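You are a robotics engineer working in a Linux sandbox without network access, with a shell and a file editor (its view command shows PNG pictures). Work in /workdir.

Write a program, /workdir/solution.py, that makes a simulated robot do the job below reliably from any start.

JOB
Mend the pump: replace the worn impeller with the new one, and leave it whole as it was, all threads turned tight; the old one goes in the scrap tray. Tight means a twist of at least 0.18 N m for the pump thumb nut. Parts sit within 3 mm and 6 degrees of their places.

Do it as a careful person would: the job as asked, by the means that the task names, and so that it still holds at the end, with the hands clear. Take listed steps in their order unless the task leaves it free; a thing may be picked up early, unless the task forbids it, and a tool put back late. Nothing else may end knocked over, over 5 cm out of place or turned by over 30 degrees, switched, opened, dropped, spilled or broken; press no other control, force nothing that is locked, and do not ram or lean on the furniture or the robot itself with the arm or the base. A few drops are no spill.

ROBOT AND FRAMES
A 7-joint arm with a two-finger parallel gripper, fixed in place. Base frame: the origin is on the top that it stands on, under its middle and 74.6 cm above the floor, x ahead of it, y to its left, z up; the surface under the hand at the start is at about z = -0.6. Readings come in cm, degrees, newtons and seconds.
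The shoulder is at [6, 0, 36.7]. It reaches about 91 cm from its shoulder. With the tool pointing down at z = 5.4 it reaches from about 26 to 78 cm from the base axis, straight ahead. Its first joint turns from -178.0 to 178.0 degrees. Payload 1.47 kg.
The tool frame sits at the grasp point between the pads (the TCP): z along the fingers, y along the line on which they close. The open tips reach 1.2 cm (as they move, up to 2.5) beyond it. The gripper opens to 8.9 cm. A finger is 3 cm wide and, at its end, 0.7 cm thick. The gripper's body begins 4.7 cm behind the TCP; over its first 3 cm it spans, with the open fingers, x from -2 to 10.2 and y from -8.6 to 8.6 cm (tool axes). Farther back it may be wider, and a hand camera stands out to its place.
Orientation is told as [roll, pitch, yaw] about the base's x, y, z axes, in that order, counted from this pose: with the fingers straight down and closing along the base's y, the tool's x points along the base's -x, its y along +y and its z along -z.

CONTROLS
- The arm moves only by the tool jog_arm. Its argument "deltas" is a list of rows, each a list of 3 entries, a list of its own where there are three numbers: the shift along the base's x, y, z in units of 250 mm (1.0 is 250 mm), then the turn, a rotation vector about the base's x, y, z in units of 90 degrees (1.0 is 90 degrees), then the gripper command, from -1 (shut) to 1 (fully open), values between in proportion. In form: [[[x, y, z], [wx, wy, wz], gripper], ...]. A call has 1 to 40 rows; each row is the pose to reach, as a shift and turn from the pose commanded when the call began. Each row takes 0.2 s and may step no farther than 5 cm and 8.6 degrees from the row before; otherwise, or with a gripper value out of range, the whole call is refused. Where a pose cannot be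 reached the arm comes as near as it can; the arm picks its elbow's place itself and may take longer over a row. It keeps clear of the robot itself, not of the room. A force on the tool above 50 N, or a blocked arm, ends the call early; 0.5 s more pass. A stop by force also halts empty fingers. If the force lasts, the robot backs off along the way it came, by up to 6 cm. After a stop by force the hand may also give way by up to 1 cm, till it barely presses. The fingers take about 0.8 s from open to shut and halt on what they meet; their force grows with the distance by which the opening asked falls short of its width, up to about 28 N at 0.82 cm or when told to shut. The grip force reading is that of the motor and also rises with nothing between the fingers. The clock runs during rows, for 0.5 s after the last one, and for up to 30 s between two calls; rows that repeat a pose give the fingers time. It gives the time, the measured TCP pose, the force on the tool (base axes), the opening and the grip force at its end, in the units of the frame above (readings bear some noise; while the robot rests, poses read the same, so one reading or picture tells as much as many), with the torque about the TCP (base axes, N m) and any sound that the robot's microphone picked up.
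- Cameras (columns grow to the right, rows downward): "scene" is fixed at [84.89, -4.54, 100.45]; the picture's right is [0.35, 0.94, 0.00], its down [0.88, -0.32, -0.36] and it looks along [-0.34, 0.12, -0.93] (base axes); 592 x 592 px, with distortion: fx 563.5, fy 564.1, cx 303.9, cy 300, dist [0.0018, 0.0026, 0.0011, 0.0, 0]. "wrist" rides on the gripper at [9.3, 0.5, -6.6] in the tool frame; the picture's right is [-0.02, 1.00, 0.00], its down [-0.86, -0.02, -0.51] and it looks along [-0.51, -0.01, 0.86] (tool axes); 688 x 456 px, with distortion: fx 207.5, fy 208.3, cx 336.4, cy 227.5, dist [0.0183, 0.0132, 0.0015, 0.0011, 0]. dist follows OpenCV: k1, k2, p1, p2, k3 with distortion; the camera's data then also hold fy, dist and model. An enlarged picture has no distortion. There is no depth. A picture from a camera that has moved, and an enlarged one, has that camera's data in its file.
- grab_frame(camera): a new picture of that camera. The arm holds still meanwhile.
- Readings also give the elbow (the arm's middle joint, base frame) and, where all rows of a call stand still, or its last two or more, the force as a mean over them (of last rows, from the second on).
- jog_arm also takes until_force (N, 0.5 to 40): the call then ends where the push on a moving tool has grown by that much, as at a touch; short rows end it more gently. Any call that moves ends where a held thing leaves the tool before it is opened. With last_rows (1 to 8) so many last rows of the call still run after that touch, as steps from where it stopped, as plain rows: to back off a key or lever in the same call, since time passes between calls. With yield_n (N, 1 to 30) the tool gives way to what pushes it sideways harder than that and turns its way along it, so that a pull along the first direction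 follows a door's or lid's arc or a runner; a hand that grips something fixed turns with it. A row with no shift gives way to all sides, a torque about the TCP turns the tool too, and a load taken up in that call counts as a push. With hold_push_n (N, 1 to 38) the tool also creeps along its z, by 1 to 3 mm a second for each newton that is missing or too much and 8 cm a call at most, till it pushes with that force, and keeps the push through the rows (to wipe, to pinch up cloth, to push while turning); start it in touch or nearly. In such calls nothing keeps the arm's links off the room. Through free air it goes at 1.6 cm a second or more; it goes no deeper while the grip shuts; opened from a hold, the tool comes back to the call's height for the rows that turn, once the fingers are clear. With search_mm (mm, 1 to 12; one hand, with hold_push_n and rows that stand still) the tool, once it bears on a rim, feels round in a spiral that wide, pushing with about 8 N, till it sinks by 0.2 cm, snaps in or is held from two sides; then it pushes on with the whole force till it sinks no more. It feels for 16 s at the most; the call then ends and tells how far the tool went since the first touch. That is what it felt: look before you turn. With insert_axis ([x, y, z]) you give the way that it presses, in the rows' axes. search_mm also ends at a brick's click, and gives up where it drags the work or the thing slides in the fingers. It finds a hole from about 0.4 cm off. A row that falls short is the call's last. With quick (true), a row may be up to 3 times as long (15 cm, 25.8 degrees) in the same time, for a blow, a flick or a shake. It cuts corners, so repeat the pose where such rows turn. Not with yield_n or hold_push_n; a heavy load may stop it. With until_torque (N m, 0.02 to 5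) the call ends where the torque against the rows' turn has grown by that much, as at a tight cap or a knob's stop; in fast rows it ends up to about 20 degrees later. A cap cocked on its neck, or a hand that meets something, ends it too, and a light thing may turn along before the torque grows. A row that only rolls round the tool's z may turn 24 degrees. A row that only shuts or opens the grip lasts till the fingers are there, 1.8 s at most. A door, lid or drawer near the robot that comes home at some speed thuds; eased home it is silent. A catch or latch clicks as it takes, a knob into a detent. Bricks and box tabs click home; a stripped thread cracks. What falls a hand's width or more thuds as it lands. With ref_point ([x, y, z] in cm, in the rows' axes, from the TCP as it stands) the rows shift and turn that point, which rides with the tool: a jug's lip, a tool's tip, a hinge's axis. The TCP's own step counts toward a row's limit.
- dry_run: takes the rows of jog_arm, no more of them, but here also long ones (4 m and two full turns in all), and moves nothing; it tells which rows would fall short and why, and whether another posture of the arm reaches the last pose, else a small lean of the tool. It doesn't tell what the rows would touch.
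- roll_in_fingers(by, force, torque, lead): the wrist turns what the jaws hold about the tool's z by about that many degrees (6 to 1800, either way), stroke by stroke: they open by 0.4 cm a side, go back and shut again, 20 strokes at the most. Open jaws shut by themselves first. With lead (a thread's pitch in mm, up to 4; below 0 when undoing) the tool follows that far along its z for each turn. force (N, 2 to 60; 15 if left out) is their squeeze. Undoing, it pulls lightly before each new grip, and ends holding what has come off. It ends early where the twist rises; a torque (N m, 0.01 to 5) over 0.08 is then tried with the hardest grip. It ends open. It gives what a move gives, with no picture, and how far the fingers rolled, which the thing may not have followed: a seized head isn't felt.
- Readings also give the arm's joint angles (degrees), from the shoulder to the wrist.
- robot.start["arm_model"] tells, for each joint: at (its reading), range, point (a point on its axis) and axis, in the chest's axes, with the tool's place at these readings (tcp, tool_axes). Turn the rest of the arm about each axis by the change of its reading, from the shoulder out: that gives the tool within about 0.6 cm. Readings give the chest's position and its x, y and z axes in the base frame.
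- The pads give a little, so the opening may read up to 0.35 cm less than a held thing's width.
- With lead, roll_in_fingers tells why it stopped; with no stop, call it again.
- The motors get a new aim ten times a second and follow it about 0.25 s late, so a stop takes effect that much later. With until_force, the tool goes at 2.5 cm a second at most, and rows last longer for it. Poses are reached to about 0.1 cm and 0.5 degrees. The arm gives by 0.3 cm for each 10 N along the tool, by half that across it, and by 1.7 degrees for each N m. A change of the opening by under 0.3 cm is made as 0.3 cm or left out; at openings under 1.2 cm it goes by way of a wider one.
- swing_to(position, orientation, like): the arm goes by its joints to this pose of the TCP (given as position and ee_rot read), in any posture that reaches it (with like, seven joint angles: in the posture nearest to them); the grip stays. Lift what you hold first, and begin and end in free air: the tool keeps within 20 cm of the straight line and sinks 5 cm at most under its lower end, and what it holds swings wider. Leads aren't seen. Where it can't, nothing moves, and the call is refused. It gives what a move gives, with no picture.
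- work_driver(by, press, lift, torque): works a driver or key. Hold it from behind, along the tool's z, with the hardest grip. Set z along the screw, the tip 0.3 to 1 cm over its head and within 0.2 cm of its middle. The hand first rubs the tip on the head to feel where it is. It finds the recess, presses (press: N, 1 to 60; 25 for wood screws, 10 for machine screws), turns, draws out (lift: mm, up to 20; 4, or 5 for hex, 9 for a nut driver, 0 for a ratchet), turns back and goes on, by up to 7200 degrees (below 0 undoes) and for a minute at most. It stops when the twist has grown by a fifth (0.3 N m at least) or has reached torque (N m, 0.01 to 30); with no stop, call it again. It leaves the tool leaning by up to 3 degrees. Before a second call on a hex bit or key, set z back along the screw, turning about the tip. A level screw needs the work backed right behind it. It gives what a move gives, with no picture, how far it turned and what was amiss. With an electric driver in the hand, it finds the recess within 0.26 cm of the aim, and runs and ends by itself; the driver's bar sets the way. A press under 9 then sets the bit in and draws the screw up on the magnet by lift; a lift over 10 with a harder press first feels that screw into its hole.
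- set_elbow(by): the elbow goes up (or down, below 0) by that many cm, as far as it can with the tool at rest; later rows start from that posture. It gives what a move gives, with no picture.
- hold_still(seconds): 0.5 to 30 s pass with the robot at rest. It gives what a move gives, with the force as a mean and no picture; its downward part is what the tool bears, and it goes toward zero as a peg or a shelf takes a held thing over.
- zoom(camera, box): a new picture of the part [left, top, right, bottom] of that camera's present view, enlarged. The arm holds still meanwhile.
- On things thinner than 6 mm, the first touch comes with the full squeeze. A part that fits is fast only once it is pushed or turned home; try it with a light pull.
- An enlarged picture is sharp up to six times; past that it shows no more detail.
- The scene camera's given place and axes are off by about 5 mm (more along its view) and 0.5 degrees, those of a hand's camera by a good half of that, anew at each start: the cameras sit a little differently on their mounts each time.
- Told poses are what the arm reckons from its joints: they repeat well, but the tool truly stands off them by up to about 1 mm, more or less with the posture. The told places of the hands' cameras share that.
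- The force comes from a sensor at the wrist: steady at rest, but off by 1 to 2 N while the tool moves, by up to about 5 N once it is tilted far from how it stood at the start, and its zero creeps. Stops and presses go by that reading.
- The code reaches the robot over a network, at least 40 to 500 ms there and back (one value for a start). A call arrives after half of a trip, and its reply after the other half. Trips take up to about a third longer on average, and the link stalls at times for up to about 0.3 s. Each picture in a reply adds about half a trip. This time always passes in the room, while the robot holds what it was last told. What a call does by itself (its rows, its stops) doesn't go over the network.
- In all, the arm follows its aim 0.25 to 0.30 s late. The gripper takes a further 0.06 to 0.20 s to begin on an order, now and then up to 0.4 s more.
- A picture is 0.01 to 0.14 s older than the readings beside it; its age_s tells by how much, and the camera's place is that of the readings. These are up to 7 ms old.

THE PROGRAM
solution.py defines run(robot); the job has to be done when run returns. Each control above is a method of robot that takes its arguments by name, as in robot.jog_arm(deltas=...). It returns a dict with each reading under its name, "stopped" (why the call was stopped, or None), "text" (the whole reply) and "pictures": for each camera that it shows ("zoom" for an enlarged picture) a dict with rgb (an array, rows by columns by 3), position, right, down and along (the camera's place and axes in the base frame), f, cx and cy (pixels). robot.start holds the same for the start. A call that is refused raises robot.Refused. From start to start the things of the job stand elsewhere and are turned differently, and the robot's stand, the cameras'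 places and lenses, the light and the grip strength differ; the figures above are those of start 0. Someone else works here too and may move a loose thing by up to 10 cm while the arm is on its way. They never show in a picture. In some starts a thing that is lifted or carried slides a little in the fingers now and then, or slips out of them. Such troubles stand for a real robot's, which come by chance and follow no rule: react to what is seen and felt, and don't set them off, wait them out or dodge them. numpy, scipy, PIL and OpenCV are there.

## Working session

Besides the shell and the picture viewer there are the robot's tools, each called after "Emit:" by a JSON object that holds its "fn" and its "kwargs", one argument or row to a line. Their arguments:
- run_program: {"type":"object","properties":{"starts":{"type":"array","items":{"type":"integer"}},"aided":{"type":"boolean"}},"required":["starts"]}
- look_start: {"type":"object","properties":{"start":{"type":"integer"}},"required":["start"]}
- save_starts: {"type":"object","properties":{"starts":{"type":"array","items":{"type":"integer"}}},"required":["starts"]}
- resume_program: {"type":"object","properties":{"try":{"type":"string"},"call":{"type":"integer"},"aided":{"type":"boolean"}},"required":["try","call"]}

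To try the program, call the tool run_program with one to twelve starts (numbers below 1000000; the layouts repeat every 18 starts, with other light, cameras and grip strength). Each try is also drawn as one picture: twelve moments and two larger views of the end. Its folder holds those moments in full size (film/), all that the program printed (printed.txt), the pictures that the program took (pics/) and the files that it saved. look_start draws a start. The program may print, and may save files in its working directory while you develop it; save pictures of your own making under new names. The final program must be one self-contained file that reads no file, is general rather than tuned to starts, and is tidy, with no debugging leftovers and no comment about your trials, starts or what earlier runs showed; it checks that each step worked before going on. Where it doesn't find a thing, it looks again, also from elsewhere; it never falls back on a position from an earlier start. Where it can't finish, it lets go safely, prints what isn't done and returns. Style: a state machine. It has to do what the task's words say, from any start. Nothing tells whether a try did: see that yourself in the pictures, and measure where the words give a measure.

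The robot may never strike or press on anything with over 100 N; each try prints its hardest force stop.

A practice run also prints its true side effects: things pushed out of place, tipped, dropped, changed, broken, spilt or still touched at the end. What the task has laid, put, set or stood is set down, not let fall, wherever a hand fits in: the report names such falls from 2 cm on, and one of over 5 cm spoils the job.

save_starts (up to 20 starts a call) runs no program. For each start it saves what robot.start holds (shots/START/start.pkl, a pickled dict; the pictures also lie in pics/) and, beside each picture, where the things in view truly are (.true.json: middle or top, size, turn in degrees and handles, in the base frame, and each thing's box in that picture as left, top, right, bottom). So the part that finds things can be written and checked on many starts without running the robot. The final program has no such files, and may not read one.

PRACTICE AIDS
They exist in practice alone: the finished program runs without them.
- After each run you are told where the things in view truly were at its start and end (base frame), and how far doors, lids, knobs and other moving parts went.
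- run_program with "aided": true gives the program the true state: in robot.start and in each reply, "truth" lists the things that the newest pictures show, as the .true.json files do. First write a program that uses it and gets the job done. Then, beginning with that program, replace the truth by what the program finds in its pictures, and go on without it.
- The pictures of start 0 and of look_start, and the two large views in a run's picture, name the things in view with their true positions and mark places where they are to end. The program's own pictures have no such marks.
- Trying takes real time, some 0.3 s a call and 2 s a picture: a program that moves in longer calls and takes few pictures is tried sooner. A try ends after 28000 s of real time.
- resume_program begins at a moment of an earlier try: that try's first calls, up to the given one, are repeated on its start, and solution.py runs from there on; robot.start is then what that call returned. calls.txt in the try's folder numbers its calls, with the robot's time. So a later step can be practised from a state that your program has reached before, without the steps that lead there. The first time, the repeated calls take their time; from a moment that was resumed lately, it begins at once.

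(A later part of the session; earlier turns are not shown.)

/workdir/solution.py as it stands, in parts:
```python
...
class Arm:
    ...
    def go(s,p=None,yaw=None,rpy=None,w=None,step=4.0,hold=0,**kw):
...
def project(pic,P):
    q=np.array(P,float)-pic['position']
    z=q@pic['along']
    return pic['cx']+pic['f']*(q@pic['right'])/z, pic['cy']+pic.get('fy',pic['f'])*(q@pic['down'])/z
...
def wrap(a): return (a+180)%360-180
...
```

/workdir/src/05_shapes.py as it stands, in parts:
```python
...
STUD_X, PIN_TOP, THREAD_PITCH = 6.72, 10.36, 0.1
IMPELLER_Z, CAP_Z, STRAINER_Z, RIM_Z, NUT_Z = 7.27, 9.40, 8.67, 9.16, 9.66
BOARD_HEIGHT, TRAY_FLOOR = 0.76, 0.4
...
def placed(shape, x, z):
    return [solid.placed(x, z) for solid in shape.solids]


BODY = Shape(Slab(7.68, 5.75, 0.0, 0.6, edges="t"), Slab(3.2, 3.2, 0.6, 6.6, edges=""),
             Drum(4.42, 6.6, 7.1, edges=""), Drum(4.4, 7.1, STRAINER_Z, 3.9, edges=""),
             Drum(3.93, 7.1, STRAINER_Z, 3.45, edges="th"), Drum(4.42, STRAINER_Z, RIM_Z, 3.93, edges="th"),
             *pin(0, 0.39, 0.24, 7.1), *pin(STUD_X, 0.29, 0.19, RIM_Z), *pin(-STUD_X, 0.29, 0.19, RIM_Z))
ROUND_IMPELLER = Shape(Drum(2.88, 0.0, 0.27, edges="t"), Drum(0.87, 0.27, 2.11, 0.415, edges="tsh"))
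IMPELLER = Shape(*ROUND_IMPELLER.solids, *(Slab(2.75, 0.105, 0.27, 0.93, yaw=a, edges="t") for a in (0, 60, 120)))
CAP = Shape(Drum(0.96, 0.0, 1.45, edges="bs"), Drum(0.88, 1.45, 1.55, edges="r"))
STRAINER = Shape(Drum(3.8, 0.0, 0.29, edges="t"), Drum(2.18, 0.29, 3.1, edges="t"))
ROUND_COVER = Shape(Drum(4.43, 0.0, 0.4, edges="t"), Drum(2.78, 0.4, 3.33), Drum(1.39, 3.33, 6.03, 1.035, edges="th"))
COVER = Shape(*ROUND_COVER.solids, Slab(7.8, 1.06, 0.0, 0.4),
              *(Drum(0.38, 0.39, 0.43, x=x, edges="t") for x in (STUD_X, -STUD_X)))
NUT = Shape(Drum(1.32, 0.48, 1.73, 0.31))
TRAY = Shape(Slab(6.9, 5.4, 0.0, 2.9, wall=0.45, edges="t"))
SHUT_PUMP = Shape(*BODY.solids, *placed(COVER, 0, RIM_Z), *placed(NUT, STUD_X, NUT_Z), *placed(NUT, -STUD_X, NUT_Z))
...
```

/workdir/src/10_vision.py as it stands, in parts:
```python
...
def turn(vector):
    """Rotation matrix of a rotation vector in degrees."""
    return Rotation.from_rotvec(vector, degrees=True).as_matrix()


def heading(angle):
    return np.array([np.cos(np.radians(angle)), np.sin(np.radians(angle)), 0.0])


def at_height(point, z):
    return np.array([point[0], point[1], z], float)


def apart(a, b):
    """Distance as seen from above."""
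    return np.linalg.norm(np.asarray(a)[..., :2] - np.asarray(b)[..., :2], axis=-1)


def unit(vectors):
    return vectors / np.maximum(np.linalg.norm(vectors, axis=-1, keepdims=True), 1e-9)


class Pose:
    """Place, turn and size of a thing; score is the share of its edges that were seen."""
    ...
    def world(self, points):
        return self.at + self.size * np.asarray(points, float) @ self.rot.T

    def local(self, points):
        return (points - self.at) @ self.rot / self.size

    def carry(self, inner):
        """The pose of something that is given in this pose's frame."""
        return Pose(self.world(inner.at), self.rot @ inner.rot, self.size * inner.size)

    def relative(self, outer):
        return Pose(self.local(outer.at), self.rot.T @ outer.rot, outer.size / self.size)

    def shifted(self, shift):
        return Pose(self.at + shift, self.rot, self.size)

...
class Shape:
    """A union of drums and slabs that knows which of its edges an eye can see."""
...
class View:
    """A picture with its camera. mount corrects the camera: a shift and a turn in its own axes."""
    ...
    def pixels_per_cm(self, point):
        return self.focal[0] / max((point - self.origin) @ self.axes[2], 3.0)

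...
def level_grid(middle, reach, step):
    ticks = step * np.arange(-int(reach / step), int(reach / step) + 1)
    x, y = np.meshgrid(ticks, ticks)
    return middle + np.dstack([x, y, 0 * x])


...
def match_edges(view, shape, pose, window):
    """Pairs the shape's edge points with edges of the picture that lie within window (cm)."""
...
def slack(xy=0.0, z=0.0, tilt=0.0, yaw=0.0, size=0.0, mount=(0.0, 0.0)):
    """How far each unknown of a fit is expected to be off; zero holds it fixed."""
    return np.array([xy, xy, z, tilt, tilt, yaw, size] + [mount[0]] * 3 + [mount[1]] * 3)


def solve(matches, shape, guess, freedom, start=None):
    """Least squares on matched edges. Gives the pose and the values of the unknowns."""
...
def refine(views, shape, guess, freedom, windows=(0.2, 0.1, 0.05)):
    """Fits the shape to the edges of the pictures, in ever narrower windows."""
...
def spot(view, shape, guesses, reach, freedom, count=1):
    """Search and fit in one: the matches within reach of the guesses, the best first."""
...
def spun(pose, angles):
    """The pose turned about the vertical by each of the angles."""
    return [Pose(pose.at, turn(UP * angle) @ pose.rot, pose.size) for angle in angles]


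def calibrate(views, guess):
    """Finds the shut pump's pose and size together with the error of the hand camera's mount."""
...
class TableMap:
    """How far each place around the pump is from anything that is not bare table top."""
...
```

View /workdir/tmp/a.png

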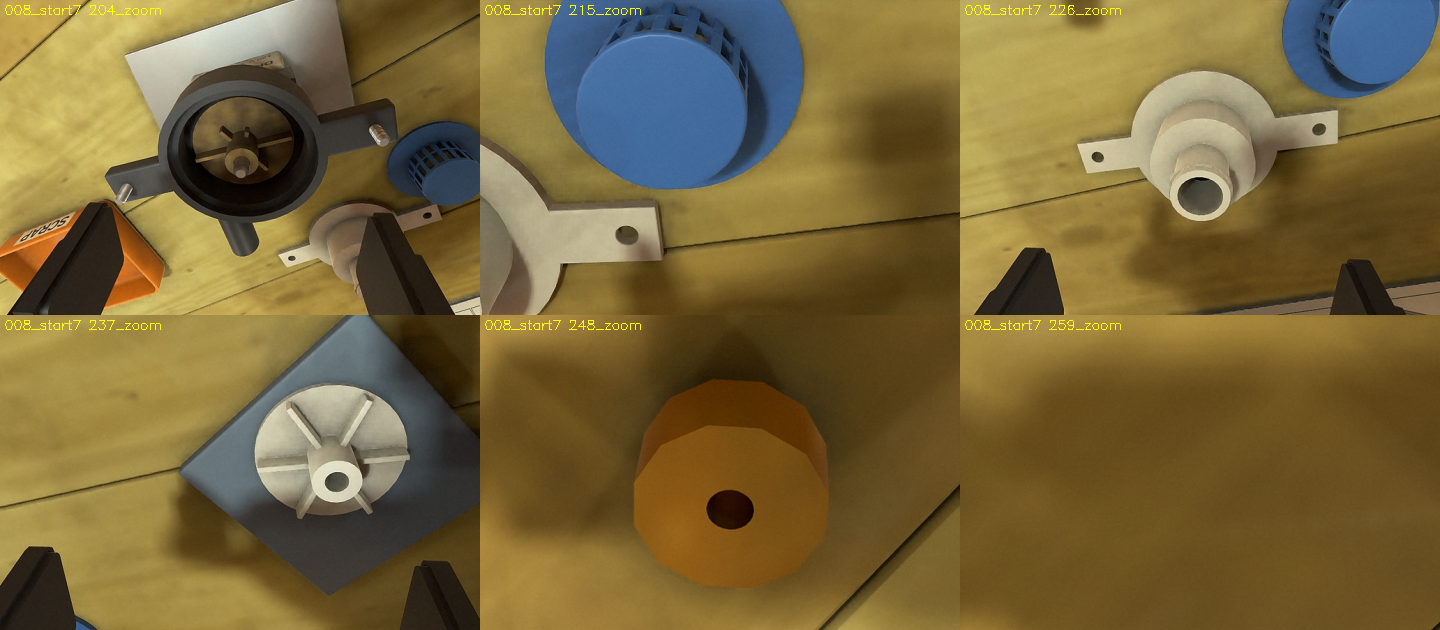

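```bash
cd /workdir && cat > src/20_arm.py <<'E'


# ---------------------------------------------------------------- arm

POINTING_DOWN = np.diag([-1.0, 1.0, -1.0])
SHOULDER = np.array([6.0, 0.0, 36.7])
WIDE_OPEN = 8.9
FINGER_HALF_WIDTH = 1.5
STIFFNESS = 30.0      # N for each cm that the arm gives


class Trouble(Exception):
    """A step did not work out."""


class Slipped(Exception):
    """The held part has left the fingers."""


def tip_length(opening):
    """How far the fingertips, which swing on links, reach beyond the TCP."""
    return np.sqrt(5.5 ** 2 - (opening / 2 - 0.9) ** 2) - 3.004


def bearing(point):
    return np.degrees(np.arctan2(point[1] - SHOULDER[1], point[0] - SHOULDER[0]))


def stance(at, yaw, lean=0.0):
    """A tool pose that points down but for a lean about the line on which the fingers close."""
    return Pose(at, turn(UP * yaw) @ turn([0, lean, 0]) @ POINTING_DOWN)


def rolled(at, angle=0.0):
    """The upright tool pose with the last joint at this angle from the middle of its range."""
    return stance(at, bearing(at) + 180 + angle)


def roll(tool):
    return wrap(np.degrees(np.arctan2(tool.rot[0, 1], -tool.rot[1, 1])) - bearing(tool.at))


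def reachable(tool):
    along = tool.rot[:, 2]
    flange = tool.at - 24.7 * along - SHOULDER
    wrist = flange - 7.6 * unit(flange - along * (flange @ along))
    return 15.5 < np.linalg.norm(wrist) < 63.5 and abs(roll(tool)) < 155


def turn_between(start, end):
    return Rotation.from_matrix(end @ start.T).as_rotvec(degrees=True)


def line(start, end, pace=3.5, turning=7.0):
    """The poses, one for each row, of a straight move that keeps the last joint within its range."""
    spin = bearing(end.at) + roll(end) - bearing(start.at) - roll(start)
    tip = turn_between(start.rot, turn(-UP * spin) @ end.rot)
    rows = max(np.linalg.norm(end.at - start.at) / pace, np.linalg.norm([spin, *tip]) / turning, 1)
    return [Pose(start.at + t * (end.at - start.at), turn(UP * t * spin) @ turn(t * tip) @ start.rot)
            for t in np.linspace(0, 1, int(np.ceil(rows - 1e-6)) + 1)[1:]]


class Arm:
    """Moves, grips and feels. tool is the measured pose, aim the one that the robot was told."""

    def __init__(self, robot):
        self.robot = robot
        self.read(robot.start)
        self.aim, self.asked, self.holding = self.tool, self.opening, False

    def read(self, reply):
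        rot = Rotation.from_euler("xyz", reply["ee_rot"], degrees=True).as_matrix()
        self.tool = Pose(reply["position"], rot @ POINTING_DOWN)
        self.force = np.array(reply.get("mean force", reply["wrist_force"]), float)
        self.twist, self.opening = reply["ft_torque"][2], reply["gripper_width"]
        dev_reply(self, reply)  #DEV
        return reply["stopped"]

    def send(self, poses, **stops):
        rows, last = [], np.zeros(3)
        for pose in poses:
            vector = turn_between(self.aim.rot, pose.rot)
            if np.linalg.norm(vector - last) > 180:
                vector *= 1 - 360 / np.linalg.norm(vector)
            last = vector
            rows.append([((pose.at - self.aim.at) / 25).tolist(), (vector / 90).tolist(),
                         float(min(2 * self.asked / WIDE_OPEN - 1, 1))])
        stopped = self.read(self.robot.jog_arm(deltas=rows, **stops))
        self.aim = self.tool if stopped else poses[-1]
        return stopped

    def follow(self, poses, **stops):
        """Runs through the poses. Gives the reason if the robot stopped on the way."""
        opening, stopped = self.opening, None
        while poses and not stopped:
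            stopped, poses = self.send(poses[:40], **stops), poses[40:]
        if self.holding and self.opening < opening - 0.4:
            self.send([self.aim] * 4)
        if self.holding and self.opening < 0.5:
            self.holding = False
            raise Slipped
        return stopped

    def move(self, *goals):
        """Goes through free air by way of the goals."""
        poses = [pose for start, end in zip((self.aim, *goals), goals) for pose in (*line(start, end), end)]
        stopped = self.follow(poses)
        error = self.tool.at - goals[-1].at
        if stopped or np.linalg.norm(error) > 1.0:
            self.aim = self.tool
            raise Trouble(f"the arm did not get to {goals[-1].at.round(1)}")
        self.aim = Pose(self.aim.at + 0.6 * error, turn(0.6 * turn_between(self.aim.rot, self.tool.rot)) @ self.aim.rot)

    def settle(self, goal):
        """Goes to the goal as exactly as the arm can."""
        for _ in range(5):
            self.move(goal)
            if apart(self.tool.world(UP * 3), goal.world(UP * 3)) < 0.04:
                return

    def rise(self, z):
        if self.tool.at[2] < z - 0.5:
            self.move(Pose(at_height(self.aim.at, z), self.aim.rot))

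    def travel(self, goal, z):
        """Goes up to the height z, across and down to the goal."""
        corners = [Pose(at_height(pose.at, z), pose.rot) for pose in (self.aim, goal) if pose.at[2] < z - 0.5]
        self.move(*corners, goal)

    def swing(self, at):
        """Goes by the joints to the posture with the elbow up and the last joint in the middle."""
        self.read(self.robot.swing_to(position=at.tolist(), orientation=[0, 0, float(wrap(bearing(at) + 180))],
                                      like=[float(bearing(at)), -10, 0, 120, 0, 65, 0]))
        self.aim = rolled(at)

    def strain(self, rise, force, zero=None):
        """Goes up or down in small steps. Tells whether that met with the force before the way was done."""
        sign, start = np.sign(rise), self.tool.at[2]
        zero = self.force[2] if zero is None else zero
        for _ in range(40):
            missing = force - sign * (zero - self.force[2])
            if missing <= 0:
                return True
            if sign * (self.tool.at[2] - start) >= abs(rise):
                return False
            step = np.clip(missing / STIFFNESS + 0.03, 0.08, 0.4)
            self.follow([self.aim.shifted(UP * sign * step * share) for share in (0.5, 1, 1)])
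        raise Trouble("the arm does not follow")

    def feel(self, z, force=3.0, pace=0.5):
        """Goes up or down to the height z. Tells whether something held the tool back with the force."""
        zero, sign = self.force[2], np.sign(z - self.aim.at[2])
        goal = Pose(at_height(self.aim.at, z), self.aim.rot)
        while sign * (z - self.aim.at[2]) > 0.02:
            stopped = self.follow(line(self.aim, goal, pace), until_force=5)
            self.aim = Pose(at_height(goal.at, self.aim.at[2]), goal.rot)
            if (stopped or sign * (zero - self.force[2]) > 2) and self.strain(sign * 0.3, force, zero):
                return True
        return False

    def ease(self):
        """Takes the load off the tool."""
        self.follow(line(self.aim, Pose(at_height(self.aim.at, self.tool.at[2]), self.aim.rot), 0.4))

    def spin(self, angle, lead=0.0, turning=22.5, **stops):
        """Rolls the tool by the angle, anticlockwise from above, and rises by lead for each turn."""
        start = self.aim
        goal = Pose(start.at + UP * lead * angle / 360, turn(-angle * start.rot[:, 2]) @ start.rot)
        shares = np.linspace(0, 1, int(np.ceil(abs(angle) / turning)) + 1)[1:]
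        poses = [Pose(start.at + t * (goal.at - start.at), turn(-t * angle * start.rot[:, 2]) @ start.rot) for t in shares]
        return self.follow(poses, **stops)

    def open(self, opening):
        self.asked, self.holding = opening, False
        self.follow([self.aim] * 2)

    def grip(self, width):
        """Shuts the fingers. Tells whether they hold something of that width."""
        self.open(0.0)
        self.holding = abs(self.opening - width) < 0.35
        return self.holding
E
cat > src/30_job.py <<'E'


# ---------------------------------------------------------------- job

ON_PUMP, IN_HAND, LOOSE, LOST, IN_TRAY = "on the pump", "in the hand", "lying loose", "lost", "in the tray"
SCREWED, PRESSED, LAID = "screwed", "pressed", "laid"
TRAVEL_HEIGHT = 20.5  # of the TCP over the table
STROKE = 135          # the roll to either side with which a nut is turned
SHIFTED = 12          # how far from its last place a thing is looked for
# Balls that cover the hand behind the fingers: middle in the tool frame, and radius.
HAND = np.array([[9.3, 0, -7.5, 2.7], [5, 0, -7.3, 2.6], [0, 0, -7.3, 2.6], [0, 6, -7.3, 2.6], [0, -6, -7.3, 2.6]])


class Part:
    """A part of the pump. The fingers take it where it is width across, their tips at tip over its foot."""

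    def __init__(self, name, shape, seat, fixing, width, tip, symmetry=None, grips=15, place=ON_PUMP):
        self.name, self.shape, self.fixing, self.width, self.tip = name, shape, fixing, width, tip
        self.seat = Pose([seat[0], 0, seat[1]])
        self.symmetry = symmetry      # the turn after which it looks the same; None if it is round
        self.grips = grips            # the turn from one way of gripping it to the next
        self.place, self.fast, self.pose = place, place == ON_PUMP, None

    def freedom(self, **others):
        return slack(yaw=4 if self.symmetry else 0, **others)

    def grasp(self, yaw, lean=0.0):
        """The tool pose that holds the part where it lies."""
        tip = self.pose.world(UP * self.tip) + UP * FINGER_HALF_WIDTH * np.sin(np.radians(abs(lean)))
        tool = stance(tip, yaw, lean)
        return tool.shifted(-tool.rot[:, 2] * tip_length(self.width * self.pose.size))


class Job:
    """The state machine. Each state is a method that gives the next one."""

    def __init__(self, robot):
        self.robot, self.arm = robot, Arm(robot)
        self.nuts = [Part("thumb nut", NUT, (x, NUT_Z), SCREWED, 2.62, 0.6) for x in (STUD_X, -STUD_X)]
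        self.cover = Part("cover", COVER, (0, RIM_Z), LAID, 5.56, 1.1, symmetry=180, grips=180)
        self.strainer = Part("strainer", STRAINER, (0, STRAINER_Z), LAID, 4.45, 1.1)
        self.cap = Part("shaft cap", CAP, (0, CAP_Z), PRESSED, 1.95, 0.3)
        self.worn = Part("worn impeller", ROUND_IMPELLER, (0, IMPELLER_Z), PRESSED, 1.75, 1.12)
        self.spare = Part("new impeller", IMPELLER, (0, IMPELLER_Z), PRESSED, 1.75, 1.12, symmetry=60, place=LOOSE)
        self.kept = [*self.nuts, self.cover, self.strainer, self.cap]
        self.parts = [*self.kept, self.worn, self.spare]
        self.part = self.hold = None  # the part being worked on, and its pose in the tool frame
        self.pump = self.tray = self.table = None
        self.mount = np.zeros(6)
        self.lens, self.lens_tool = View(robot.start["pictures"]["wrist"]), self.arm.tool
        self.bad_spots, self.setbacks = [], 0

    def run(self):
        state = self.survey
        state = dev_begin(self, state)  #DEV
        while state:
            dev_state(self, state)  #DEV
            try:
                state = state()
            except Slipped:
                print(f"The {self.part.name} slipped out of the fingers.")
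                self.part.pose, self.part.place = self.arm.tool.carry(self.hold), LOST
                state = self.regroup
            except (Trouble, self.robot.Refused) as trouble:
                print(f"Setback in {state.__name__}: {trouble}.")
                log('TROUBLE', trouble)  #DEV
                self.setbacks += 1
                state = self.regroup if self.setbacks < 3 else self.give_up

    # ------------------------------------------------------------ what is where

    @property
    def floor(self):
        return self.pump.at[2]

    @property
    def ceiling(self):
        return self.floor + TRAVEL_HEIGHT

    def pump_shape(self):
        fitted = [part for part in self.parts if part.place == ON_PUMP]
        return Shape(*BODY.solids, *(solid for part in fitted for solid in placed(part.shape, *part.seat.at[::2])))

    def obstacles(self):
        """Upright cylinders round all known things but the part being worked on: x, y, top and radius."""
        top = RIM_Z + COVER.height * (self.cover.place == ON_PUMP)
        pump = [(0, 0, 0.6, 9.6), (0, 0, top, 3.0), (0, 0, RIM_Z, 7.0), (STUD_X, 0, 11.6, 1.6), (-STUD_X, 0, 11.6, 1.6)]
        things = [(p.shape, p.pose) for p in self.parts if p.place == LOOSE and p is not self.part] + [(TRAY, self.tray)]
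        return np.array([[*self.pump.world(row[:3]), row[3]] for row in pump]
                        + [[*pose.at + UP * shape.height, shape.radius] for shape, pose in things])

    def clearance(self, tool):
        balls, things = tool.world(HAND[:, :3])[:, None], self.obstacles()
        gaps = np.maximum(apart(balls, things) - things[:, 3], balls[..., 2] - things[:, 2])
        return (np.minimum(gaps.min(axis=1), balls[:, 0, 2] - self.floor) - HAND[:, 3]).min()

    def easiest(self, options):
        """Of the options (tool pose, drawback) the best one that the arm reaches with the hand clear."""
        rated = []
        for tool, drawback in options:
            if reachable(tool) and reachable(self.above(tool)):
                clearance = self.clearance(tool)
                doubt = np.maximum(HAND[:, 3] - self.table.room(tool.world(HAND[:, :3])), 0).mean()
                if clearance > 0.3:
                    rated.append((drawback + abs(roll(tool)) / 40 + 5 * max(2.5 - clearance, 0) + 3 * doubt, tool))
        if not rated:
            raise Trouble(f"no way for the hand to get there with the {self.part.name}")
        return min(rated, key=lambda option: option[0])[1]

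    def above(self, tool):
        return Pose(at_height(tool.at, self.ceiling), tool.rot)

    def free_spot(self, radius):
        """The place on the bare table, within easy reach, that is next to the pump."""
        spots = level_grid(self.pump.at, 36, 1.0).reshape(-1, 3)
        things = np.array([*self.obstacles(), *self.bad_spots])
        room = np.minimum(self.table.room(spots) + 1, (apart(spots[:, None], things) - things[:, 3]).min(axis=1)) - radius
        reach, distance = apart(spots, SHOULDER), apart(spots, self.pump.at)
        good = (room > 2.5) & (reach > 27) & (reach < 64) & (distance > 16)
        if not good.any():
            raise Trouble("no free place on the table")
        cost = distance + 0.5 * apart(spots, self.arm.tool.at) + 3 * np.maximum(6 - room, 0)
        return spots[good][cost[good].argmin()]

    # ------------------------------------------------------------ looking

    def look(self, point, radius):
        """An enlarged picture from the hand camera of what lies within radius of the point."""
        as_at_start = self.lens_tool.world(self.arm.tool.local(point))
        half = np.clip(radius * self.lens.pixels_per_cm(as_at_start), 38, self.lens.extent / 2)
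        middle = np.clip(self.lens.project(as_at_start), half, self.lens.extent - half)
        box = np.concatenate([middle - half, middle + half]).astype(int).tolist()
        reply = self.robot.zoom(camera="wrist", box=box)
        view = View(reply["pictures"]["zoom"], self.mount, self.arm.tool, self.arm.opening)
        if self.arm.holding:
            view.load = [(self.part.shape, self.arm.tool.carry(self.hold))]
        dev_look(self, reply, view)  #DEV
        return view

    def look_down(self, point, radius):
        """Takes the hand over the point, or as near as it gets, and looks past what it holds."""
        aside = 4 + self.part.shape.radius / 2 if self.arm.holding else 0
        reach = np.clip(apart(point, SHOULDER) - 5, 25, 66)
        tool = rolled(at_height(SHOULDER + reach * heading(bearing(point)), self.ceiling))
        sides = [tool.shifted(side * tool.rot[:, 1]) for side in (aside, -aside)]
        self.arm.travel(min(sides, key=lambda pose: apart(pose.at, self.arm.tool.at)), self.ceiling)
        return self.look(point, radius)

    def sight_pump(self):
        """Brings the pump's pose up to date and gives the picture."""
        shape, freedom = self.pump_shape(), slack(xy=0.5, yaw=3)
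        view = self.look_down(self.pump.world(UP * RIM_Z), 10)
        pose = spot(view, shape, spun(self.pump, (0, -3, 3, -6, 6)), 1.5, freedom)[0]
        if pose.score < SEEN:
            self.arm.rise(self.ceiling + 10)
            view = self.look(self.pump.world(UP * RIM_Z), SHIFTED + 8)
            pose = spot(view, shape, spun(self.pump, range(-60, 61, 5)), SHIFTED, freedom, 3)[0]
        dev_fit(self, 'pump', view, shape, pose, self.pump)  #DEV
        if pose.score < SEEN:
            raise Trouble("the pump is not to be seen")
        self.pump = pose
        return view

    def sight_tray(self):
        view = self.look_down(self.tray.at, SHIFTED + 6)
        pose = spot(view, TRAY, spun(self.tray, range(0, 180, 6)), SHIFTED + 2, slack(xy=0.5, yaw=4), 3)[0]
        dev_fit(self, 'tray', view, TRAY, pose, self.tray)  #DEV
        if pose.score < SEEN:
            raise Trouble("the scrap tray is not to be seen")
        self.tray = pose
        return view

    def sight_loose(self, part):
        view = self.look_down(part.pose.at, SHIFTED + part.shape.radius)
        others = [other.pose.at for other in self.parts if other is not part and other.place in (LOOSE, IN_TRAY)]
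        turns = wrap(np.arange(0, part.symmetry, 6), part.symmetry) if part.symmetry else [0]
        for reach in (2, SHIFTED):
            for pose in spot(view, part.shape, spun(part.pose, turns), reach, part.freedom(xy=0.5, z=0.3, tilt=4), 3):
                dev_fit(self, part.name + ' far', view, part.shape, pose, part.pose)  #DEV
                if pose.score > SEEN and all(apart(pose.at, other) > 1.5 for other in others):
                    part.pose = pose
                    return view
        raise Trouble(f"the {part.name} is not to be seen")

    def sight_held(self):
        """Measures how the part sits in the fingers. Gives how far that is from how it was taken."""
        part, tool = self.part, self.arm.tool
        taken = tool.carry(self.hold)
        view = self.look(taken.world(UP * part.shape.height / 3), part.shape.radius + 1.0)
        view.load = []
        pose = spot(view, part.shape, [taken], 1.2, part.freedom(xy=0.2, z=0.2, tilt=4))[0]
        dev_fit(self, part.name + ' held', view, part.shape, pose, taken)  #DEV
        return pose

    # ------------------------------------------------------------ handling

    def take(self, tool):
        """Comes down on the part from just above it and grips it."""
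        part, arm = self.part, self.arm
        arm.settle(Pose(at_height(tool.at, arm.aim.at[2]), tool.rot))
        if arm.feel(tool.at[2]) and arm.tool.at[2] > tool.at[2] + 0.3:
            raise Trouble(f"the fingers met something over the {part.name}")
        if not arm.grip(part.width * part.pose.size):
            arm.open(part.width + 1.0)
            raise Trouble(f"the fingers did not get hold of the {part.name}")
        self.hold = arm.tool.relative(part.pose)
        self.hold.at[1] = 0.0

    def set_down(self, spots, place):
        """Stands the held part on the easiest of the spots and lets go."""
        part, arm = self.part, self.arm
        axis = self.hold.rot[:, 2]
        level = np.degrees(np.arctan2(axis[0], -axis[2]))
        options = []
        for at, yaw, lean in itertools.product(spots, range(0, 360, 15), (0, -5, 5, -10, 10, -20, 20)):
            tool = stance(at, yaw, level + lean)
            options.append((tool.shifted(at - tool.world(self.hold.at)), abs(lean) + apart(at, spots[0])))
        tool = self.easiest(options)
        arm.travel(tool.shifted(UP * 6.5), self.ceiling)
        if arm.feel(tool.at[2] + 0.8) and arm.tool.at[2] > tool.at[2] + 1.5:
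            self.bad_spots.append([*tool.at, part.shape.radius + 2])
            raise Trouble(f"something lies where the {part.name} was to go")
        if not arm.feel(tool.at[2] - 0.8, 2.0, pace=0.15):
            raise Trouble(f"nothing bears the {part.name}")
        arm.ease()
        part.pose, part.place = arm.tool.carry(self.hold), place
        log('set down at', part.pose.at, 'expected z', spots[0][2])  #DEV
        part.pose = Pose(at_height(part.pose.at, spots[0][2]), turn(UP * part.pose.yaw), self.pump.size)
        arm.open(part.width + 1.0)

    # ------------------------------------------------------------ states

    def survey(self):
        """Finds the pump, the tray, the new impeller and the bare table, with the arm out of the picture."""
        scene = View(self.robot.start["pictures"]["scene"])
        middle = scene.origin - scene.axes[2] * scene.origin[2] / scene.axes[2, 2]
        self.arm.rise(40)
        self.arm.swing(at_height(SHOULDER + 30 * heading(bearing(middle) - 75), 40))
        view = View(self.robot.grab_frame(camera="scene")["pictures"]["scene"])
        covers = spot(view, ROUND_COVER, [Pose(middle + UP * RIM_Z)], 45, slack(xy=0.5, size=0.03), 4)
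        pumps = [spot(view, SHUT_PUMP, spun(cover.shifted(-UP * RIM_Z * cover.size), range(0, 180, 4)), 1.0,
                      slack(xy=0.5, yaw=3, size=0.03))[0] for cover in covers]
        self.pump = max(pumps, key=lambda pose: pose.score)
        self.tray = spot(view, TRAY, spun(Pose(middle), range(0, 180, 8)), 50, slack(xy=0.5, yaw=4), 4)[0]
        self.spare.pose = spot(view, ROUND_IMPELLER, [Pose(middle + UP * BOARD_HEIGHT)], 45, slack(xy=0.5, tilt=5), 4)[0]
        log('survey', [(p.at, p.score) for p in (self.pump, self.tray, self.spare.pose)])  #DEV
        self.table = TableMap(view, self.pump)
        return self.measure

    def measure(self):
        """Measures the pump and the hand camera's mount from four sides, and the height by touch."""
        arm, views = self.arm, []
        for height, angle, aside in ((13, -135, 6), (6, -45, -3), (13, 45, -6), (6, 135, 3)):
            tool = rolled(self.pump.at + UP * (SHUT_PUMP.height + height), angle)
            arm.move(tool.shifted(aside * tool.rot[:, 1]))
            views.append(self.look(self.pump.world(UP * 10), 9.5))
        pump, mount = calibrate(views, self.pump)
        dev_fit(self, 'pump', views[-1], SHUT_PUMP, pump, self.pump)  #DEV
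        if pump.score < SEEN:
            raise Trouble("the pump is not where it was seen")
        spout = pump.world(UP * SHUT_PUMP.height) + UP * tip_length(0)
        arm.asked = 0.0
        arm.move(rolled(spout + UP * 2.5, 90))
        if not arm.feel(spout[2] - 2.5, pace=0.2):
            raise Trouble("the pump's spout is not where it was seen")
        error = UP * (arm.tool.at[2] - spout[2])
        shift = pump.at + error - self.pump.at
        self.pump, self.mount = pump.shifted(error), mount + [*views[0].told[1] @ error, 0, 0, 0]
        log('calibrated', self.pump.at, self.pump.yaw, self.pump.size, self.mount, error)  #DEV
        self.table.middle = self.pump.at
        self.tray = Pose(at_height(self.tray.at + shift, self.floor), self.tray.rot)
        self.spare.pose = Pose(at_height(self.spare.pose.at + shift, self.floor + BOARD_HEIGHT), size=pump.size)
        return self.choose

    def choose(self):
        """Decides on the next step from where the parts are."""
        if self.arm.holding:
            return self.scrap if self.part is self.worn else self.park
        for self.part in self.parts:
            if self.part.place == LOST:
                return self.find_lost
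        if self.worn.place == ON_PUMP:
            self.part = next(part for part in self.parts if part.place == ON_PUMP)
            return self.grip_fitted
        if self.worn.place == LOOSE:
            self.part = self.worn
            return self.fetch
        for self.part in (self.spare, *reversed(self.kept)):
            if self.part.place == LOOSE:
                return self.fetch
            if not self.part.fast:
                return self.tighten if self.part.fixing == SCREWED else self.press_home
        return self.inspect

    def hover_over_seat(self, tool):
        part, arm = self.part, self.arm
        hover = tool.shifted(UP * (max(part.shape.height - part.tip, 2.0) + 1.0))
        arm.travel(hover, self.ceiling)
        view = self.look(self.pump.world(UP * RIM_Z), 9)
        pump = refine([view], self.pump_shape(), self.pump, slack(xy=0.2, yaw=0.5))
        dev_fit(self, 'pump near', view, self.pump_shape(), pump, self.pump)  #DEV
        if pump.score < SEEN:
            raise Trouble("the pump has moved")
        self.pump = pump

    def seat_grasp(self, angle):
        part = self.part
        part.pose = self.pump.carry(part.seat)
        tools = [part.grasp(part.pose.yaw + turned) for turned in range(0, 360, part.grips)]
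        return min(tools, key=lambda tool: abs(roll(tool) - angle))

    def grip_fitted(self):
        part, arm = self.part, self.arm
        arm.asked = part.width * self.pump.size + 0.8
        self.sight_pump()
        angle = -STROKE if part.fixing == SCREWED else 0
        self.hover_over_seat(self.seat_grasp(angle))
        tool = self.seat_grasp(angle)
        view = self.look(part.pose.world(UP * part.shape.height / 2), part.shape.radius + 1)  #DEV
        dev_fit(self, part.name + ' seated', view, part.shape, refine([view], part.shape, part.pose, part.freedom(xy=0.03, z=0.2)), part.pose)  #DEV
        self.take(tool)
        self.sight_held()  #DEV
        return self.unscrew if part.fixing == SCREWED else self.pull_off

    def unscrew(self):
        part, arm = self.part, self.arm
        for _ in range(14):
            zero = arm.force[2]
            arm.spin(2 * STROKE, THREAD_PITCH)
            turned = arm.aim
            if not arm.strain(0.6, 3.0, zero):
                part.place, part.fast = IN_HAND, False
                return self.park
            arm.follow([turned])
            arm.open(part.width * self.pump.size + 0.8)
            arm.spin(-2 * STROKE)
            if not arm.grip(part.width * self.pump.size):
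                raise Trouble("the nut is not between the fingers")
        raise Trouble("the nut does not come off")

    def pull_off(self):
        part, arm = self.part, self.arm
        clear = arm.tool.at[2] + PIN_TOP - part.seat.at[2] + 0.5
        if arm.feel(clear, 13.0, pace=0.3):
            raise Trouble(f"the {part.name} does not come off")
        part.place, part.fast = IN_HAND, False
        return self.choose

    def park(self):
        self.arm.rise(self.ceiling)  #DEV
        self.sight_held()  #DEV
        self.set_down([self.free_spot(self.part.shape.radius)], LOOSE)
        return self.choose

    def scrap(self):
        self.sight_tray()
        self.sight_held()  #DEV
        middle = self.tray.world(UP * TRAY_FLOOR)
        self.set_down([middle, middle - 1.3 * heading(bearing(middle))], IN_TRAY)
        return self.choose

    def loose_grasp(self):
        part = self.part
        options = []
        for turned, lean in itertools.product(range(0, 360, part.grips), range(-30, 31, 5)):
            at_pump = stance(self.pump.at, self.pump.yaw + turned)
            options.append((part.grasp(part.pose.yaw + turned, lean), abs(lean) + 10 * (not reachable(at_pump))))
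        return self.easiest(options)

    def fetch(self):
        part, arm = self.part, self.arm
        arm.asked = part.width + 1.4
        far = self.sight_loose(part)
        arm.travel(self.loose_grasp().shifted(UP * (part.shape.height + 1.5)), self.ceiling)
        near = self.look(part.pose.world(UP * part.shape.height / 2), part.shape.radius + 1.5)
        pose = spot(near, part.shape, [part.pose], 1.2, part.freedom(xy=0.5, z=0.3, tilt=4))[0]
        dev_fit(self, part.name + ' near', near, part.shape, pose, part.pose)  #DEV
        if pose.score < SEEN:
            raise Trouble(f"the {part.name} has moved")
        matches = [match_edges(view, part.shape, seen, 0.05) for view, seen in ((far, part.pose), (near, pose))]
        pose = solve(matches, part.shape, pose, part.freedom(xy=0.5, z=0.5, tilt=4))[0]
        dev_fit(self, part.name + ' both', near, part.shape, pose, part.pose)  #DEV
        part.pose = pose
        tool = arm.aim
        lean = np.degrees(np.arcsin(tool.rot[2, 0]))
        self.take(part.grasp(bearing(tool.at) + 180 + roll(tool), lean))
        part.place = IN_HAND
        self.sight_held()  #DEV
        return self.offer if self.hold.tilt > 176 else self.park

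    def offer(self):
        """Lines the held part up with its seat and lowers it till it bears."""
        part, arm = self.part, self.arm
        self.sight_pump()
        self.hold.rot = turn(UP * self.hold.yaw) @ turn([180, 0, 0])

        def seating():
            seats = spun(self.pump.carry(part.seat), range(0, 360, part.symmetry or 15))
            tools = [seat.carry(self.hold.relative(Pose([0, 0, 0]))) for seat in seats]
            if part.fixing == SCREWED:
                return min(tools, key=lambda tool: abs(roll(tool) - STROKE))
            return next(filter(reachable, tools))

        entry = (PIN_TOP - part.seat.at[2] + 0.7 * (part is self.strainer)) * self.pump.size
        arm.travel(seating().shifted(UP * (entry + 1.5)), self.ceiling)
        view = self.look(self.pump.world(UP * RIM_Z), 9)
        pump = refine([view], self.pump_shape(), self.pump, slack(xy=0.2, yaw=0.5))
        dev_fit(self, 'pump near', view, self.pump_shape(), pump, self.pump)  #DEV
        if pump.score > SEEN:
            self.pump = pump
        seen, taken = self.sight_held(), arm.tool.carry(self.hold)
        if seen.score < SEEN or np.linalg.norm(seen.at - taken.at) > 0.3:
            log('SLID')  #DEV
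            return self.park
        tool = seating()
        arm.settle(tool.shifted(UP * (entry + 0.5)))
        arm.feel(tool.at[2] - 0.6, 22.0 if part.fixing == PRESSED else 4.0, pace=0.15)
        gap = arm.tool.at[2] - tool.at[2]
        log('offer gap', gap)  #DEV
        if part.fixing == SCREWED:
            return self.start_thread
        arm.ease()
        if gap > 0.5:
            raise Trouble(f"the {part.name} does not go in")
        arm.open(part.width * self.pump.size + 0.8)
        part.place = ON_PUMP
        return self.press_home

    def press_home(self):
        """Presses on top of the part with the fingertips, which also tells how high it sits."""
        part, arm = self.part, self.arm
        opening = 1.15 if part is self.spare else 0.0
        top = self.pump.carry(part.seat).world(UP * part.shape.height) + UP * tip_length(opening)
        arm.travel(Pose(top + UP * 1.2, arm.aim.rot), top[2] + 1.2)
        arm.open(opening)
        arm.settle(Pose(top + UP * 1.2, arm.aim.rot))
        arm.feel(top[2] - 0.8, 36.0 if part.fixing == PRESSED else 5.0, pace=0.15)
        gap = arm.tool.at[2] - top[2]
        log('press gap', gap)  #DEV
        arm.ease()
        if abs(gap) > 0.25:
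            raise Trouble(f"the {part.name} sits {gap:.1f} cm off its seat")
        part.fast = True
        return self.choose

    def start_thread(self):
        part, arm = self.part, self.arm
        arm.spin(-2 * STROKE, THREAD_PITCH, turning=12, until_torque=0.15)
        arm.ease()
        turned = arm.aim
        if not arm.strain(0.6, 3.0):
            raise Trouble("the nut did not catch its thread")
        arm.follow([turned])
        part.place = ON_PUMP
        return self.tighten

    def tighten(self):
        part, arm = self.part, self.arm
        for _ in range(12):
            arm.open(part.width * self.pump.size + 0.8)
            arm.spin(STROKE - roll(arm.aim))
            zero = arm.twist
            if not arm.grip(part.width * self.pump.size):
                raise Trouble("the nut is not between the fingers")
            if arm.spin(-2 * STROKE, THREAD_PITCH, turning=22.5 if _ < 4 else 7, until_torque=0.1):
                while roll(arm.aim) > -STROKE - 20:
                    arm.spin(-2, THREAD_PITCH)
                    if arm.twist - zero > 0.3:
                        arm.open(part.width * self.pump.size + 0.8)
                        part.fast = True
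                        return self.choose
        raise Trouble("the nut does not come tight")

    def find_lost(self):
        self.robot.grab_frame(camera='scene')
        self.look_down(at_height(self.part.pose.at, self.floor), 20)
        return self.give_up

    def inspect(self):
        self.sight_pump()
        self.arm.rise(self.ceiling + 8)
        print("The pump is mended.")

    def regroup(self):
        if self.part and self.part.place != IN_HAND:
            self.arm.open(self.part.width + 0.8)
        self.arm.rise(self.ceiling)
        return self.choose

    def give_up(self):
        print("Not done.")


def run(robot):
    Job(robot).run()
E
cat > dev/hooks.py <<'E'
import pickle, sys, os
np.set_printoptions(precision=2, suppress=True, linewidth=200)
DEV = SimpleNamespace(n=0, truth=None, time=0, pic=None)
def log(*a):
    with open('log.txt', 'a') as f: print(*[round(float(x), 3) if isinstance(x, (float, np.floating)) else x for x in a], file=f)
def dev_reply(arm, r):
    DEV.time = r['time']
    f = sys._getframe(2); names = []
    while f and len(names) < 2:
        if f.f_code.co_name not in ('send', 'follow'): names.append(f.f_code.co_name)
        f = f.f_back
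    extra = [l[:130] for l in r['text'].split('\n') if not any(l.startswith(k) for k in ('time', 'position', 'ee_rot', 'wrist_force:', 'ft_torque', 'gripper_width', 'grip_force', 'joint', 'elbow', 'chest', 'mean f'))]
    extra = [e.replace('the force on the tool changed by as much as was asked; the commanded pose now lies on the row', 'FORCE')[:110] for e in extra]
    log('   .', DEV.n, r['time'], '<'.join(names), r['position'], r['ee_rot'], 'F', r['wrist_force'], 'T', r['ft_torque'][2], 'w', r['gripper_width'], *extra)
class Counted:
    def __init__(s, robot): s.r = robot; s.start = robot.start; s.Refused = robot.Refused
    def __getattr__(s, k):
        def call(**kw):
            DEV.n += 1
            return getattr(s.r, k)(**kw)
        return call
def dev_begin(job, state):
    job.robot = job.arm.robot = Counted(job.robot)
    return state
def dev_state(job, state):
    log('STATE', state.__name__, job.part and job.part.name, 'call', DEV.n, 't', DEV.time)
def P4(p): return None if p is None else (p.at, p.rot, p.size, p.score)
def dev_look(job, reply, view):
    DEV.truth = reply.get('truth'); view.n = DEV.n
    with open('looks.pkl', 'ab') as f:
        pickle.dump(dict(n=DEV.n, mount=job.mount, tool=P4(view.tool), opening=view.opening, truth=DEV.truth, pump=P4(job.pump), part=job.part and job.part.name, hold=P4(job.hold) if job.arm.holding else None, places=[p.place for p in job.parts], poses=[P4(p.pose) for p in job.parts]), f)
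TRUE = {'pump': 'drain pump', 'tray': 'scrap', 'thumb': 'thumb nut', 'cover': 'pump cover', 'strainer': 'strainer', 'shaft': 'shaft cap', 'worn': 'worn impeller', 'new': 'new impeller'}
def dev_fit(job, tag, view, shape, pose, before):
    t = [x for x in DEV.truth or () if TRUE[tag.split()[0]] in x['name'] and 'centre' in x]
    t = min(t, key=lambda x: apart(x['centre'], pose.at)) if t else None
    d = (pose.at - before.at) @ job.arm.tool.rot
    log('  FIT', getattr(view, 'n', 0), tag, 'score %.2f' % pose.score, pose.at, 'yaw %.1f tilt %.1f' % (pose.yaw, pose.tilt), 'd(tool)', d, 'dyaw %.1f' % wrap(pose.yaw - before.yaw), *(('TRUE', t['centre'], t.get('yaw'), t.get('tilt'), t.get('foot_top_z')) if t else ()))
    with open('fits.pkl', 'ab') as f: pickle.dump(dict(n=getattr(view, 'n', 0), tag=tag, pose=P4(pose), before=P4(before)), f)
E
cat > dev/build.py <<'E'
import glob,sys
def source(dev=False):
    s=''
    for f in sorted(glob.glob('/workdir/src/*.py')):
        if '05_' not in f: s+=open(f).read()
    s=s.replace('#SHAPES\n',open('/workdir/src/05_shapes.py').read()+'\n')
    if not dev: s=''.join(l for l in s.splitlines(True) if '#DEV' not in l)
    return s
if __name__=='__main__':
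    dev='final' not in sys.argv
    s=source(dev)
    if dev:
        for f in ['/workdir/dev/hooks.py']+sys.argv[1:]: s+='\n\n'+open(f).read()
    open('/workdir/solution.py','w').write(s)
    compile(s,'solution.py','exec')
E
python3 dev/build.py && python3 - <<'E'
exec(open('/workdir/dev/lab.py').read())
t=rolled(np.array([40,20,10.]),30); print(roll(t), reachable(t), tip_length(0), tip_length(8.9))
t=stance([22.4,0,4],180,-15); print(t.rot, reachable(t), np.degrees(np.arcsin(t.rot[2,0])))
p=Pose([22.4,0,0],turn(UP*20),0.98); h=t.relative(p); a=h.rot[:,2]; print(np.degrees(np.arctan2(a[0],-a[2])), h.tilt, h.size)
t=stance([40,0,4],170,0);h=t.relative(p); print(h.rot, turn(UP*h.yaw)@turn([180,0,0]))
q=p.carry(h.relative(Pose([0,0,0]))); print(q.at,q.size,roll(q))
E
```

```text
30.0 True 2.4218639865002145 1.1968927622589933
[[ 0.966 -0.    -0.259]
 [-0.    -1.     0.   ]
 [-0.259  0.    -0.966]] True -14.999999999999998
-14.999999999999998 164.99999999999997 0.98
[[ 0.866 -0.5    0.   ]
 [-0.5   -0.866  0.   ]
 [ 0.     0.    -1.   ]] [[ 0.866 -0.5   -0.   ]
 [-0.5   -0.866 -0.   ]
 [ 0.     0.    -1.   ]]
[40. -0.  4.] 1.0 -10.0
```

Emit:
{"fn": "run_program", "kwargs": {
  "starts": [0,7,12,3],
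  "aided": true
}}

```text
start 0: the program ran to its end; ended at 297 s after 170 calls; force stops 0; side effects: drainer cover is still touched; picture: runs/010_start0/film.png
truly, at the start (base frame, cm): drain pump middle [45.0, 10.6, 4.6], turned -68.0 degrees; new impeller middle [31.9, 21.7, 1.0], turned -60.0 degrees; lint strainer middle [44.3, 10.3, 9.7], turned -68.0 degrees; pump cover middle [44.3, 10.3, 11.7], turned -68.0 degrees; pump thumb nut middle [41.7, 16.6, 10.1], turned -13.0 degrees; pump thumb nut middle [46.9, 4.1, 10.1], turned 61.0 degrees; drainer scrap top [75.7, 10.9, -0.2], turned 22.0 degrees; spare part board middle [29.0, 15.9, -0.2], turned -4.0 degrees; scrap tray middle [75.7, 10.9, 0.9], turned 22.0 degrees; pump leaflet middle [48.0, 51.5, 12.7], turned -4.0 degrees
truly, at the end (base frame, cm): drain pump middle [45.0, 10.6, 4.6], turned -67.0 degrees; new impeller middle [31.9, 21.7, 1.0], turned -60.0 degrees; lint strainer middle [44.3, 10.4, 9.7], turned -67.0 degrees; pump cover middle [44.3, 10.4, 13.3], turned 7.0 degrees; pump thumb nut middle [46.5, 27.4, 0.3], turned 44.0 degrees; pump thumb nut middle [60.5, 4.4, 0.3], turned 83.0 degrees; drainer scrap top [75.7, 10.9, -0.2], turned 22.0 degrees; spare part board middle [29.0, 15.9, -0.2], turned -4.0 degrees; scrap tray middle [75.7, 10.9, 0.9], turned 22.0 degrees; pump leaflet middle [48.0, 51.5, 12.7], turned -4.0 degrees
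Setback in grip_fitted: the pump has moved.
Setback in grip_fitted: the pump has moved.
Setback in grip_fitted: the pump has moved.
Not done.

start 7: the program ran to its end; ended at 813 s after 496 calls; force stops 0; side effects: none; picture: runs/010_start7/film.png
truly, at the start (base frame, cm): drain pump middle [52.5, 13.7, 4.7], turned -12.0 degrees; new impeller middle [24.7, 14.8, 1.4], turned 117.0 degrees; lint strainer middle [52.3, 12.9, 9.7], turned -12.0 degrees; pump cover middle [52.3, 12.9, 11.7], turned -12.0 degrees; pump thumb nut middle [45.8, 14.3, 10.1], turned -5.0 degrees; pump thumb nut middle [58.9, 11.5, 10.1], turned 27.0 degrees; drainer scrap top [76.4, 20.9, 0.0], turned -3.0 degrees
truly, at the end (base frame, cm): drain pump middle [52.4, 13.7, 4.7], turned -12.0 degrees; lint strainer middle [52.3, 12.9, 9.7], turned -13.0 degrees; pump cover middle [52.3, 12.9, 11.7], turned -12.0 degrees; pump thumb nut middle [45.7, 14.4, 10.0], turned -63.0 degrees; pump thumb nut middle [58.8, 11.5, 10.0], turned -107.0 degrees; worn impeller middle [75.1, 20.4, 1.0], turned -12.0 degrees; drainer scrap top [76.4, 20.9, 0.0], turned -3.0 degrees; spare part board middle [24.2, 16.1, 0.0], turned 35.0 degrees; scrap tray middle [76.4, 20.9, 1.1], turned -3.0 degrees
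Setback in fetch: the strainer has moved.
The pump is mended.

start 12: the program ran to its end; ended at 321 s after 192 calls; force stops 0; side effects: drainer cover is still touched; picture: runs/010_start12/film.png
truly, at the start (base frame, cm): drain pump middle [44.8, 4.5, 4.4], turned 32.0 degrees; new impeller middle [20.4, 7.8, 1.0], turned -123.0 degrees; lint strainer middle [45.2, 3.8, 9.6], turned 32.0 degrees; pump cover middle [45.2, 3.8, 11.6], turned 32.0 degrees; pump thumb nut middle [39.3, 0.1, 9.9], turned 32.0 degrees; pump thumb nut middle [51.1, 7.4, 9.9], turned 32.0 degrees; drainer scrap top [69.5, 8.9, -0.5], turned -36.0 degrees; spare part board middle [20.9, 10.9, -0.5], turned -20.0 degrees
truly, at the end (base frame, cm): drain pump middle [44.4, 4.4, 4.4], turned 32.0 degrees; new impeller middle [20.4, 7.8, 1.0], turned -123.0 degrees; pump cover middle [44.9, 3.7, 12.6], turned 4.0 degrees; pump thumb nut middle [32.2, -7.6, 0.0], turned 22.0 degrees; pump thumb nut middle [50.2, 19.8, 0.0], turned -68.0 degrees; drainer scrap top [69.5, 8.9, -0.5], turned -36.0 degrees; spare part board middle [20.9, 10.9, -0.5], turned -20.0 degrees; scrap tray middle [69.5, 8.9, 0.6], turned -36.0 degrees; pump leaflet middle [47.2, 46.8, 12.4], turned -5.0 degrees
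Setback in grip_fitted: the pump has moved.
Setback in grip_fitted: the pump has moved.
Setback in grip_fitted: the pump has moved.
Not done.

start 3: the program ran to its end; ended at 474 s after 289 calls; force stops 0; side effects: drainer impeller is still touched; picture: runs/010_start3/film.png
truly, at the start (base frame, cm): drain pump middle [51.5, 30.2, 4.3], turned 130.0 degrees; new impeller middle [73.4, 21.2, 1.0], turned -105.0 degrees; lint strainer middle [52.1, 30.7, 9.2], turned 130.0 degrees; pump cover middle [52.1, 30.7, 11.1], turned 130.0 degrees; pump thumb nut middle [56.3, 25.7, 9.6], turned -130.0 degrees; pump thumb nut middle [47.8, 35.7, 9.5], turned 1.0 degrees; drainer scrap top [31.3, 31.2, -0.4], turned 152.0 degrees; scrap tray middle [31.3, 31.2, 0.7], turned 152.0 degrees
truly, at the end (base frame, cm): drain pump middle [33.2, 49.8, 11.1], turned 59.0 degrees; new impeller middle [33.9, 49.5, 15.5], turned -52.0 degrees; lint strainer middle [62.0, 12.7, 0.7], turned 105.0 degrees; pump cover middle [40.1, 13.7, 2.2], turned -165.0 degrees; shaft cap middle [40.1, 41.6, 0.0], turned -165.0 degrees; pump thumb nut middle [52.1, 13.8, 0.1], turned -172.0 degrees; pump thumb nut middle [44.1, 45.6, 0.1], turned -21.0 degrees; worn impeller middle [31.7, 31.2, 0.7], turned 135.0 degrees; drainer scrap top [31.3, 31.2, -0.4], turned 152.0 degrees; scrap tray middle [31.3, 31.2, 0.7], turned 152.0 degrees
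Setback in offer: the new impeller does not go in.
Setback in park: the arm did not get to [33.9 49.6  9.3].
Setback in regroup: the arm did not get to [34.2 49.9 19.7].
Not done.
```

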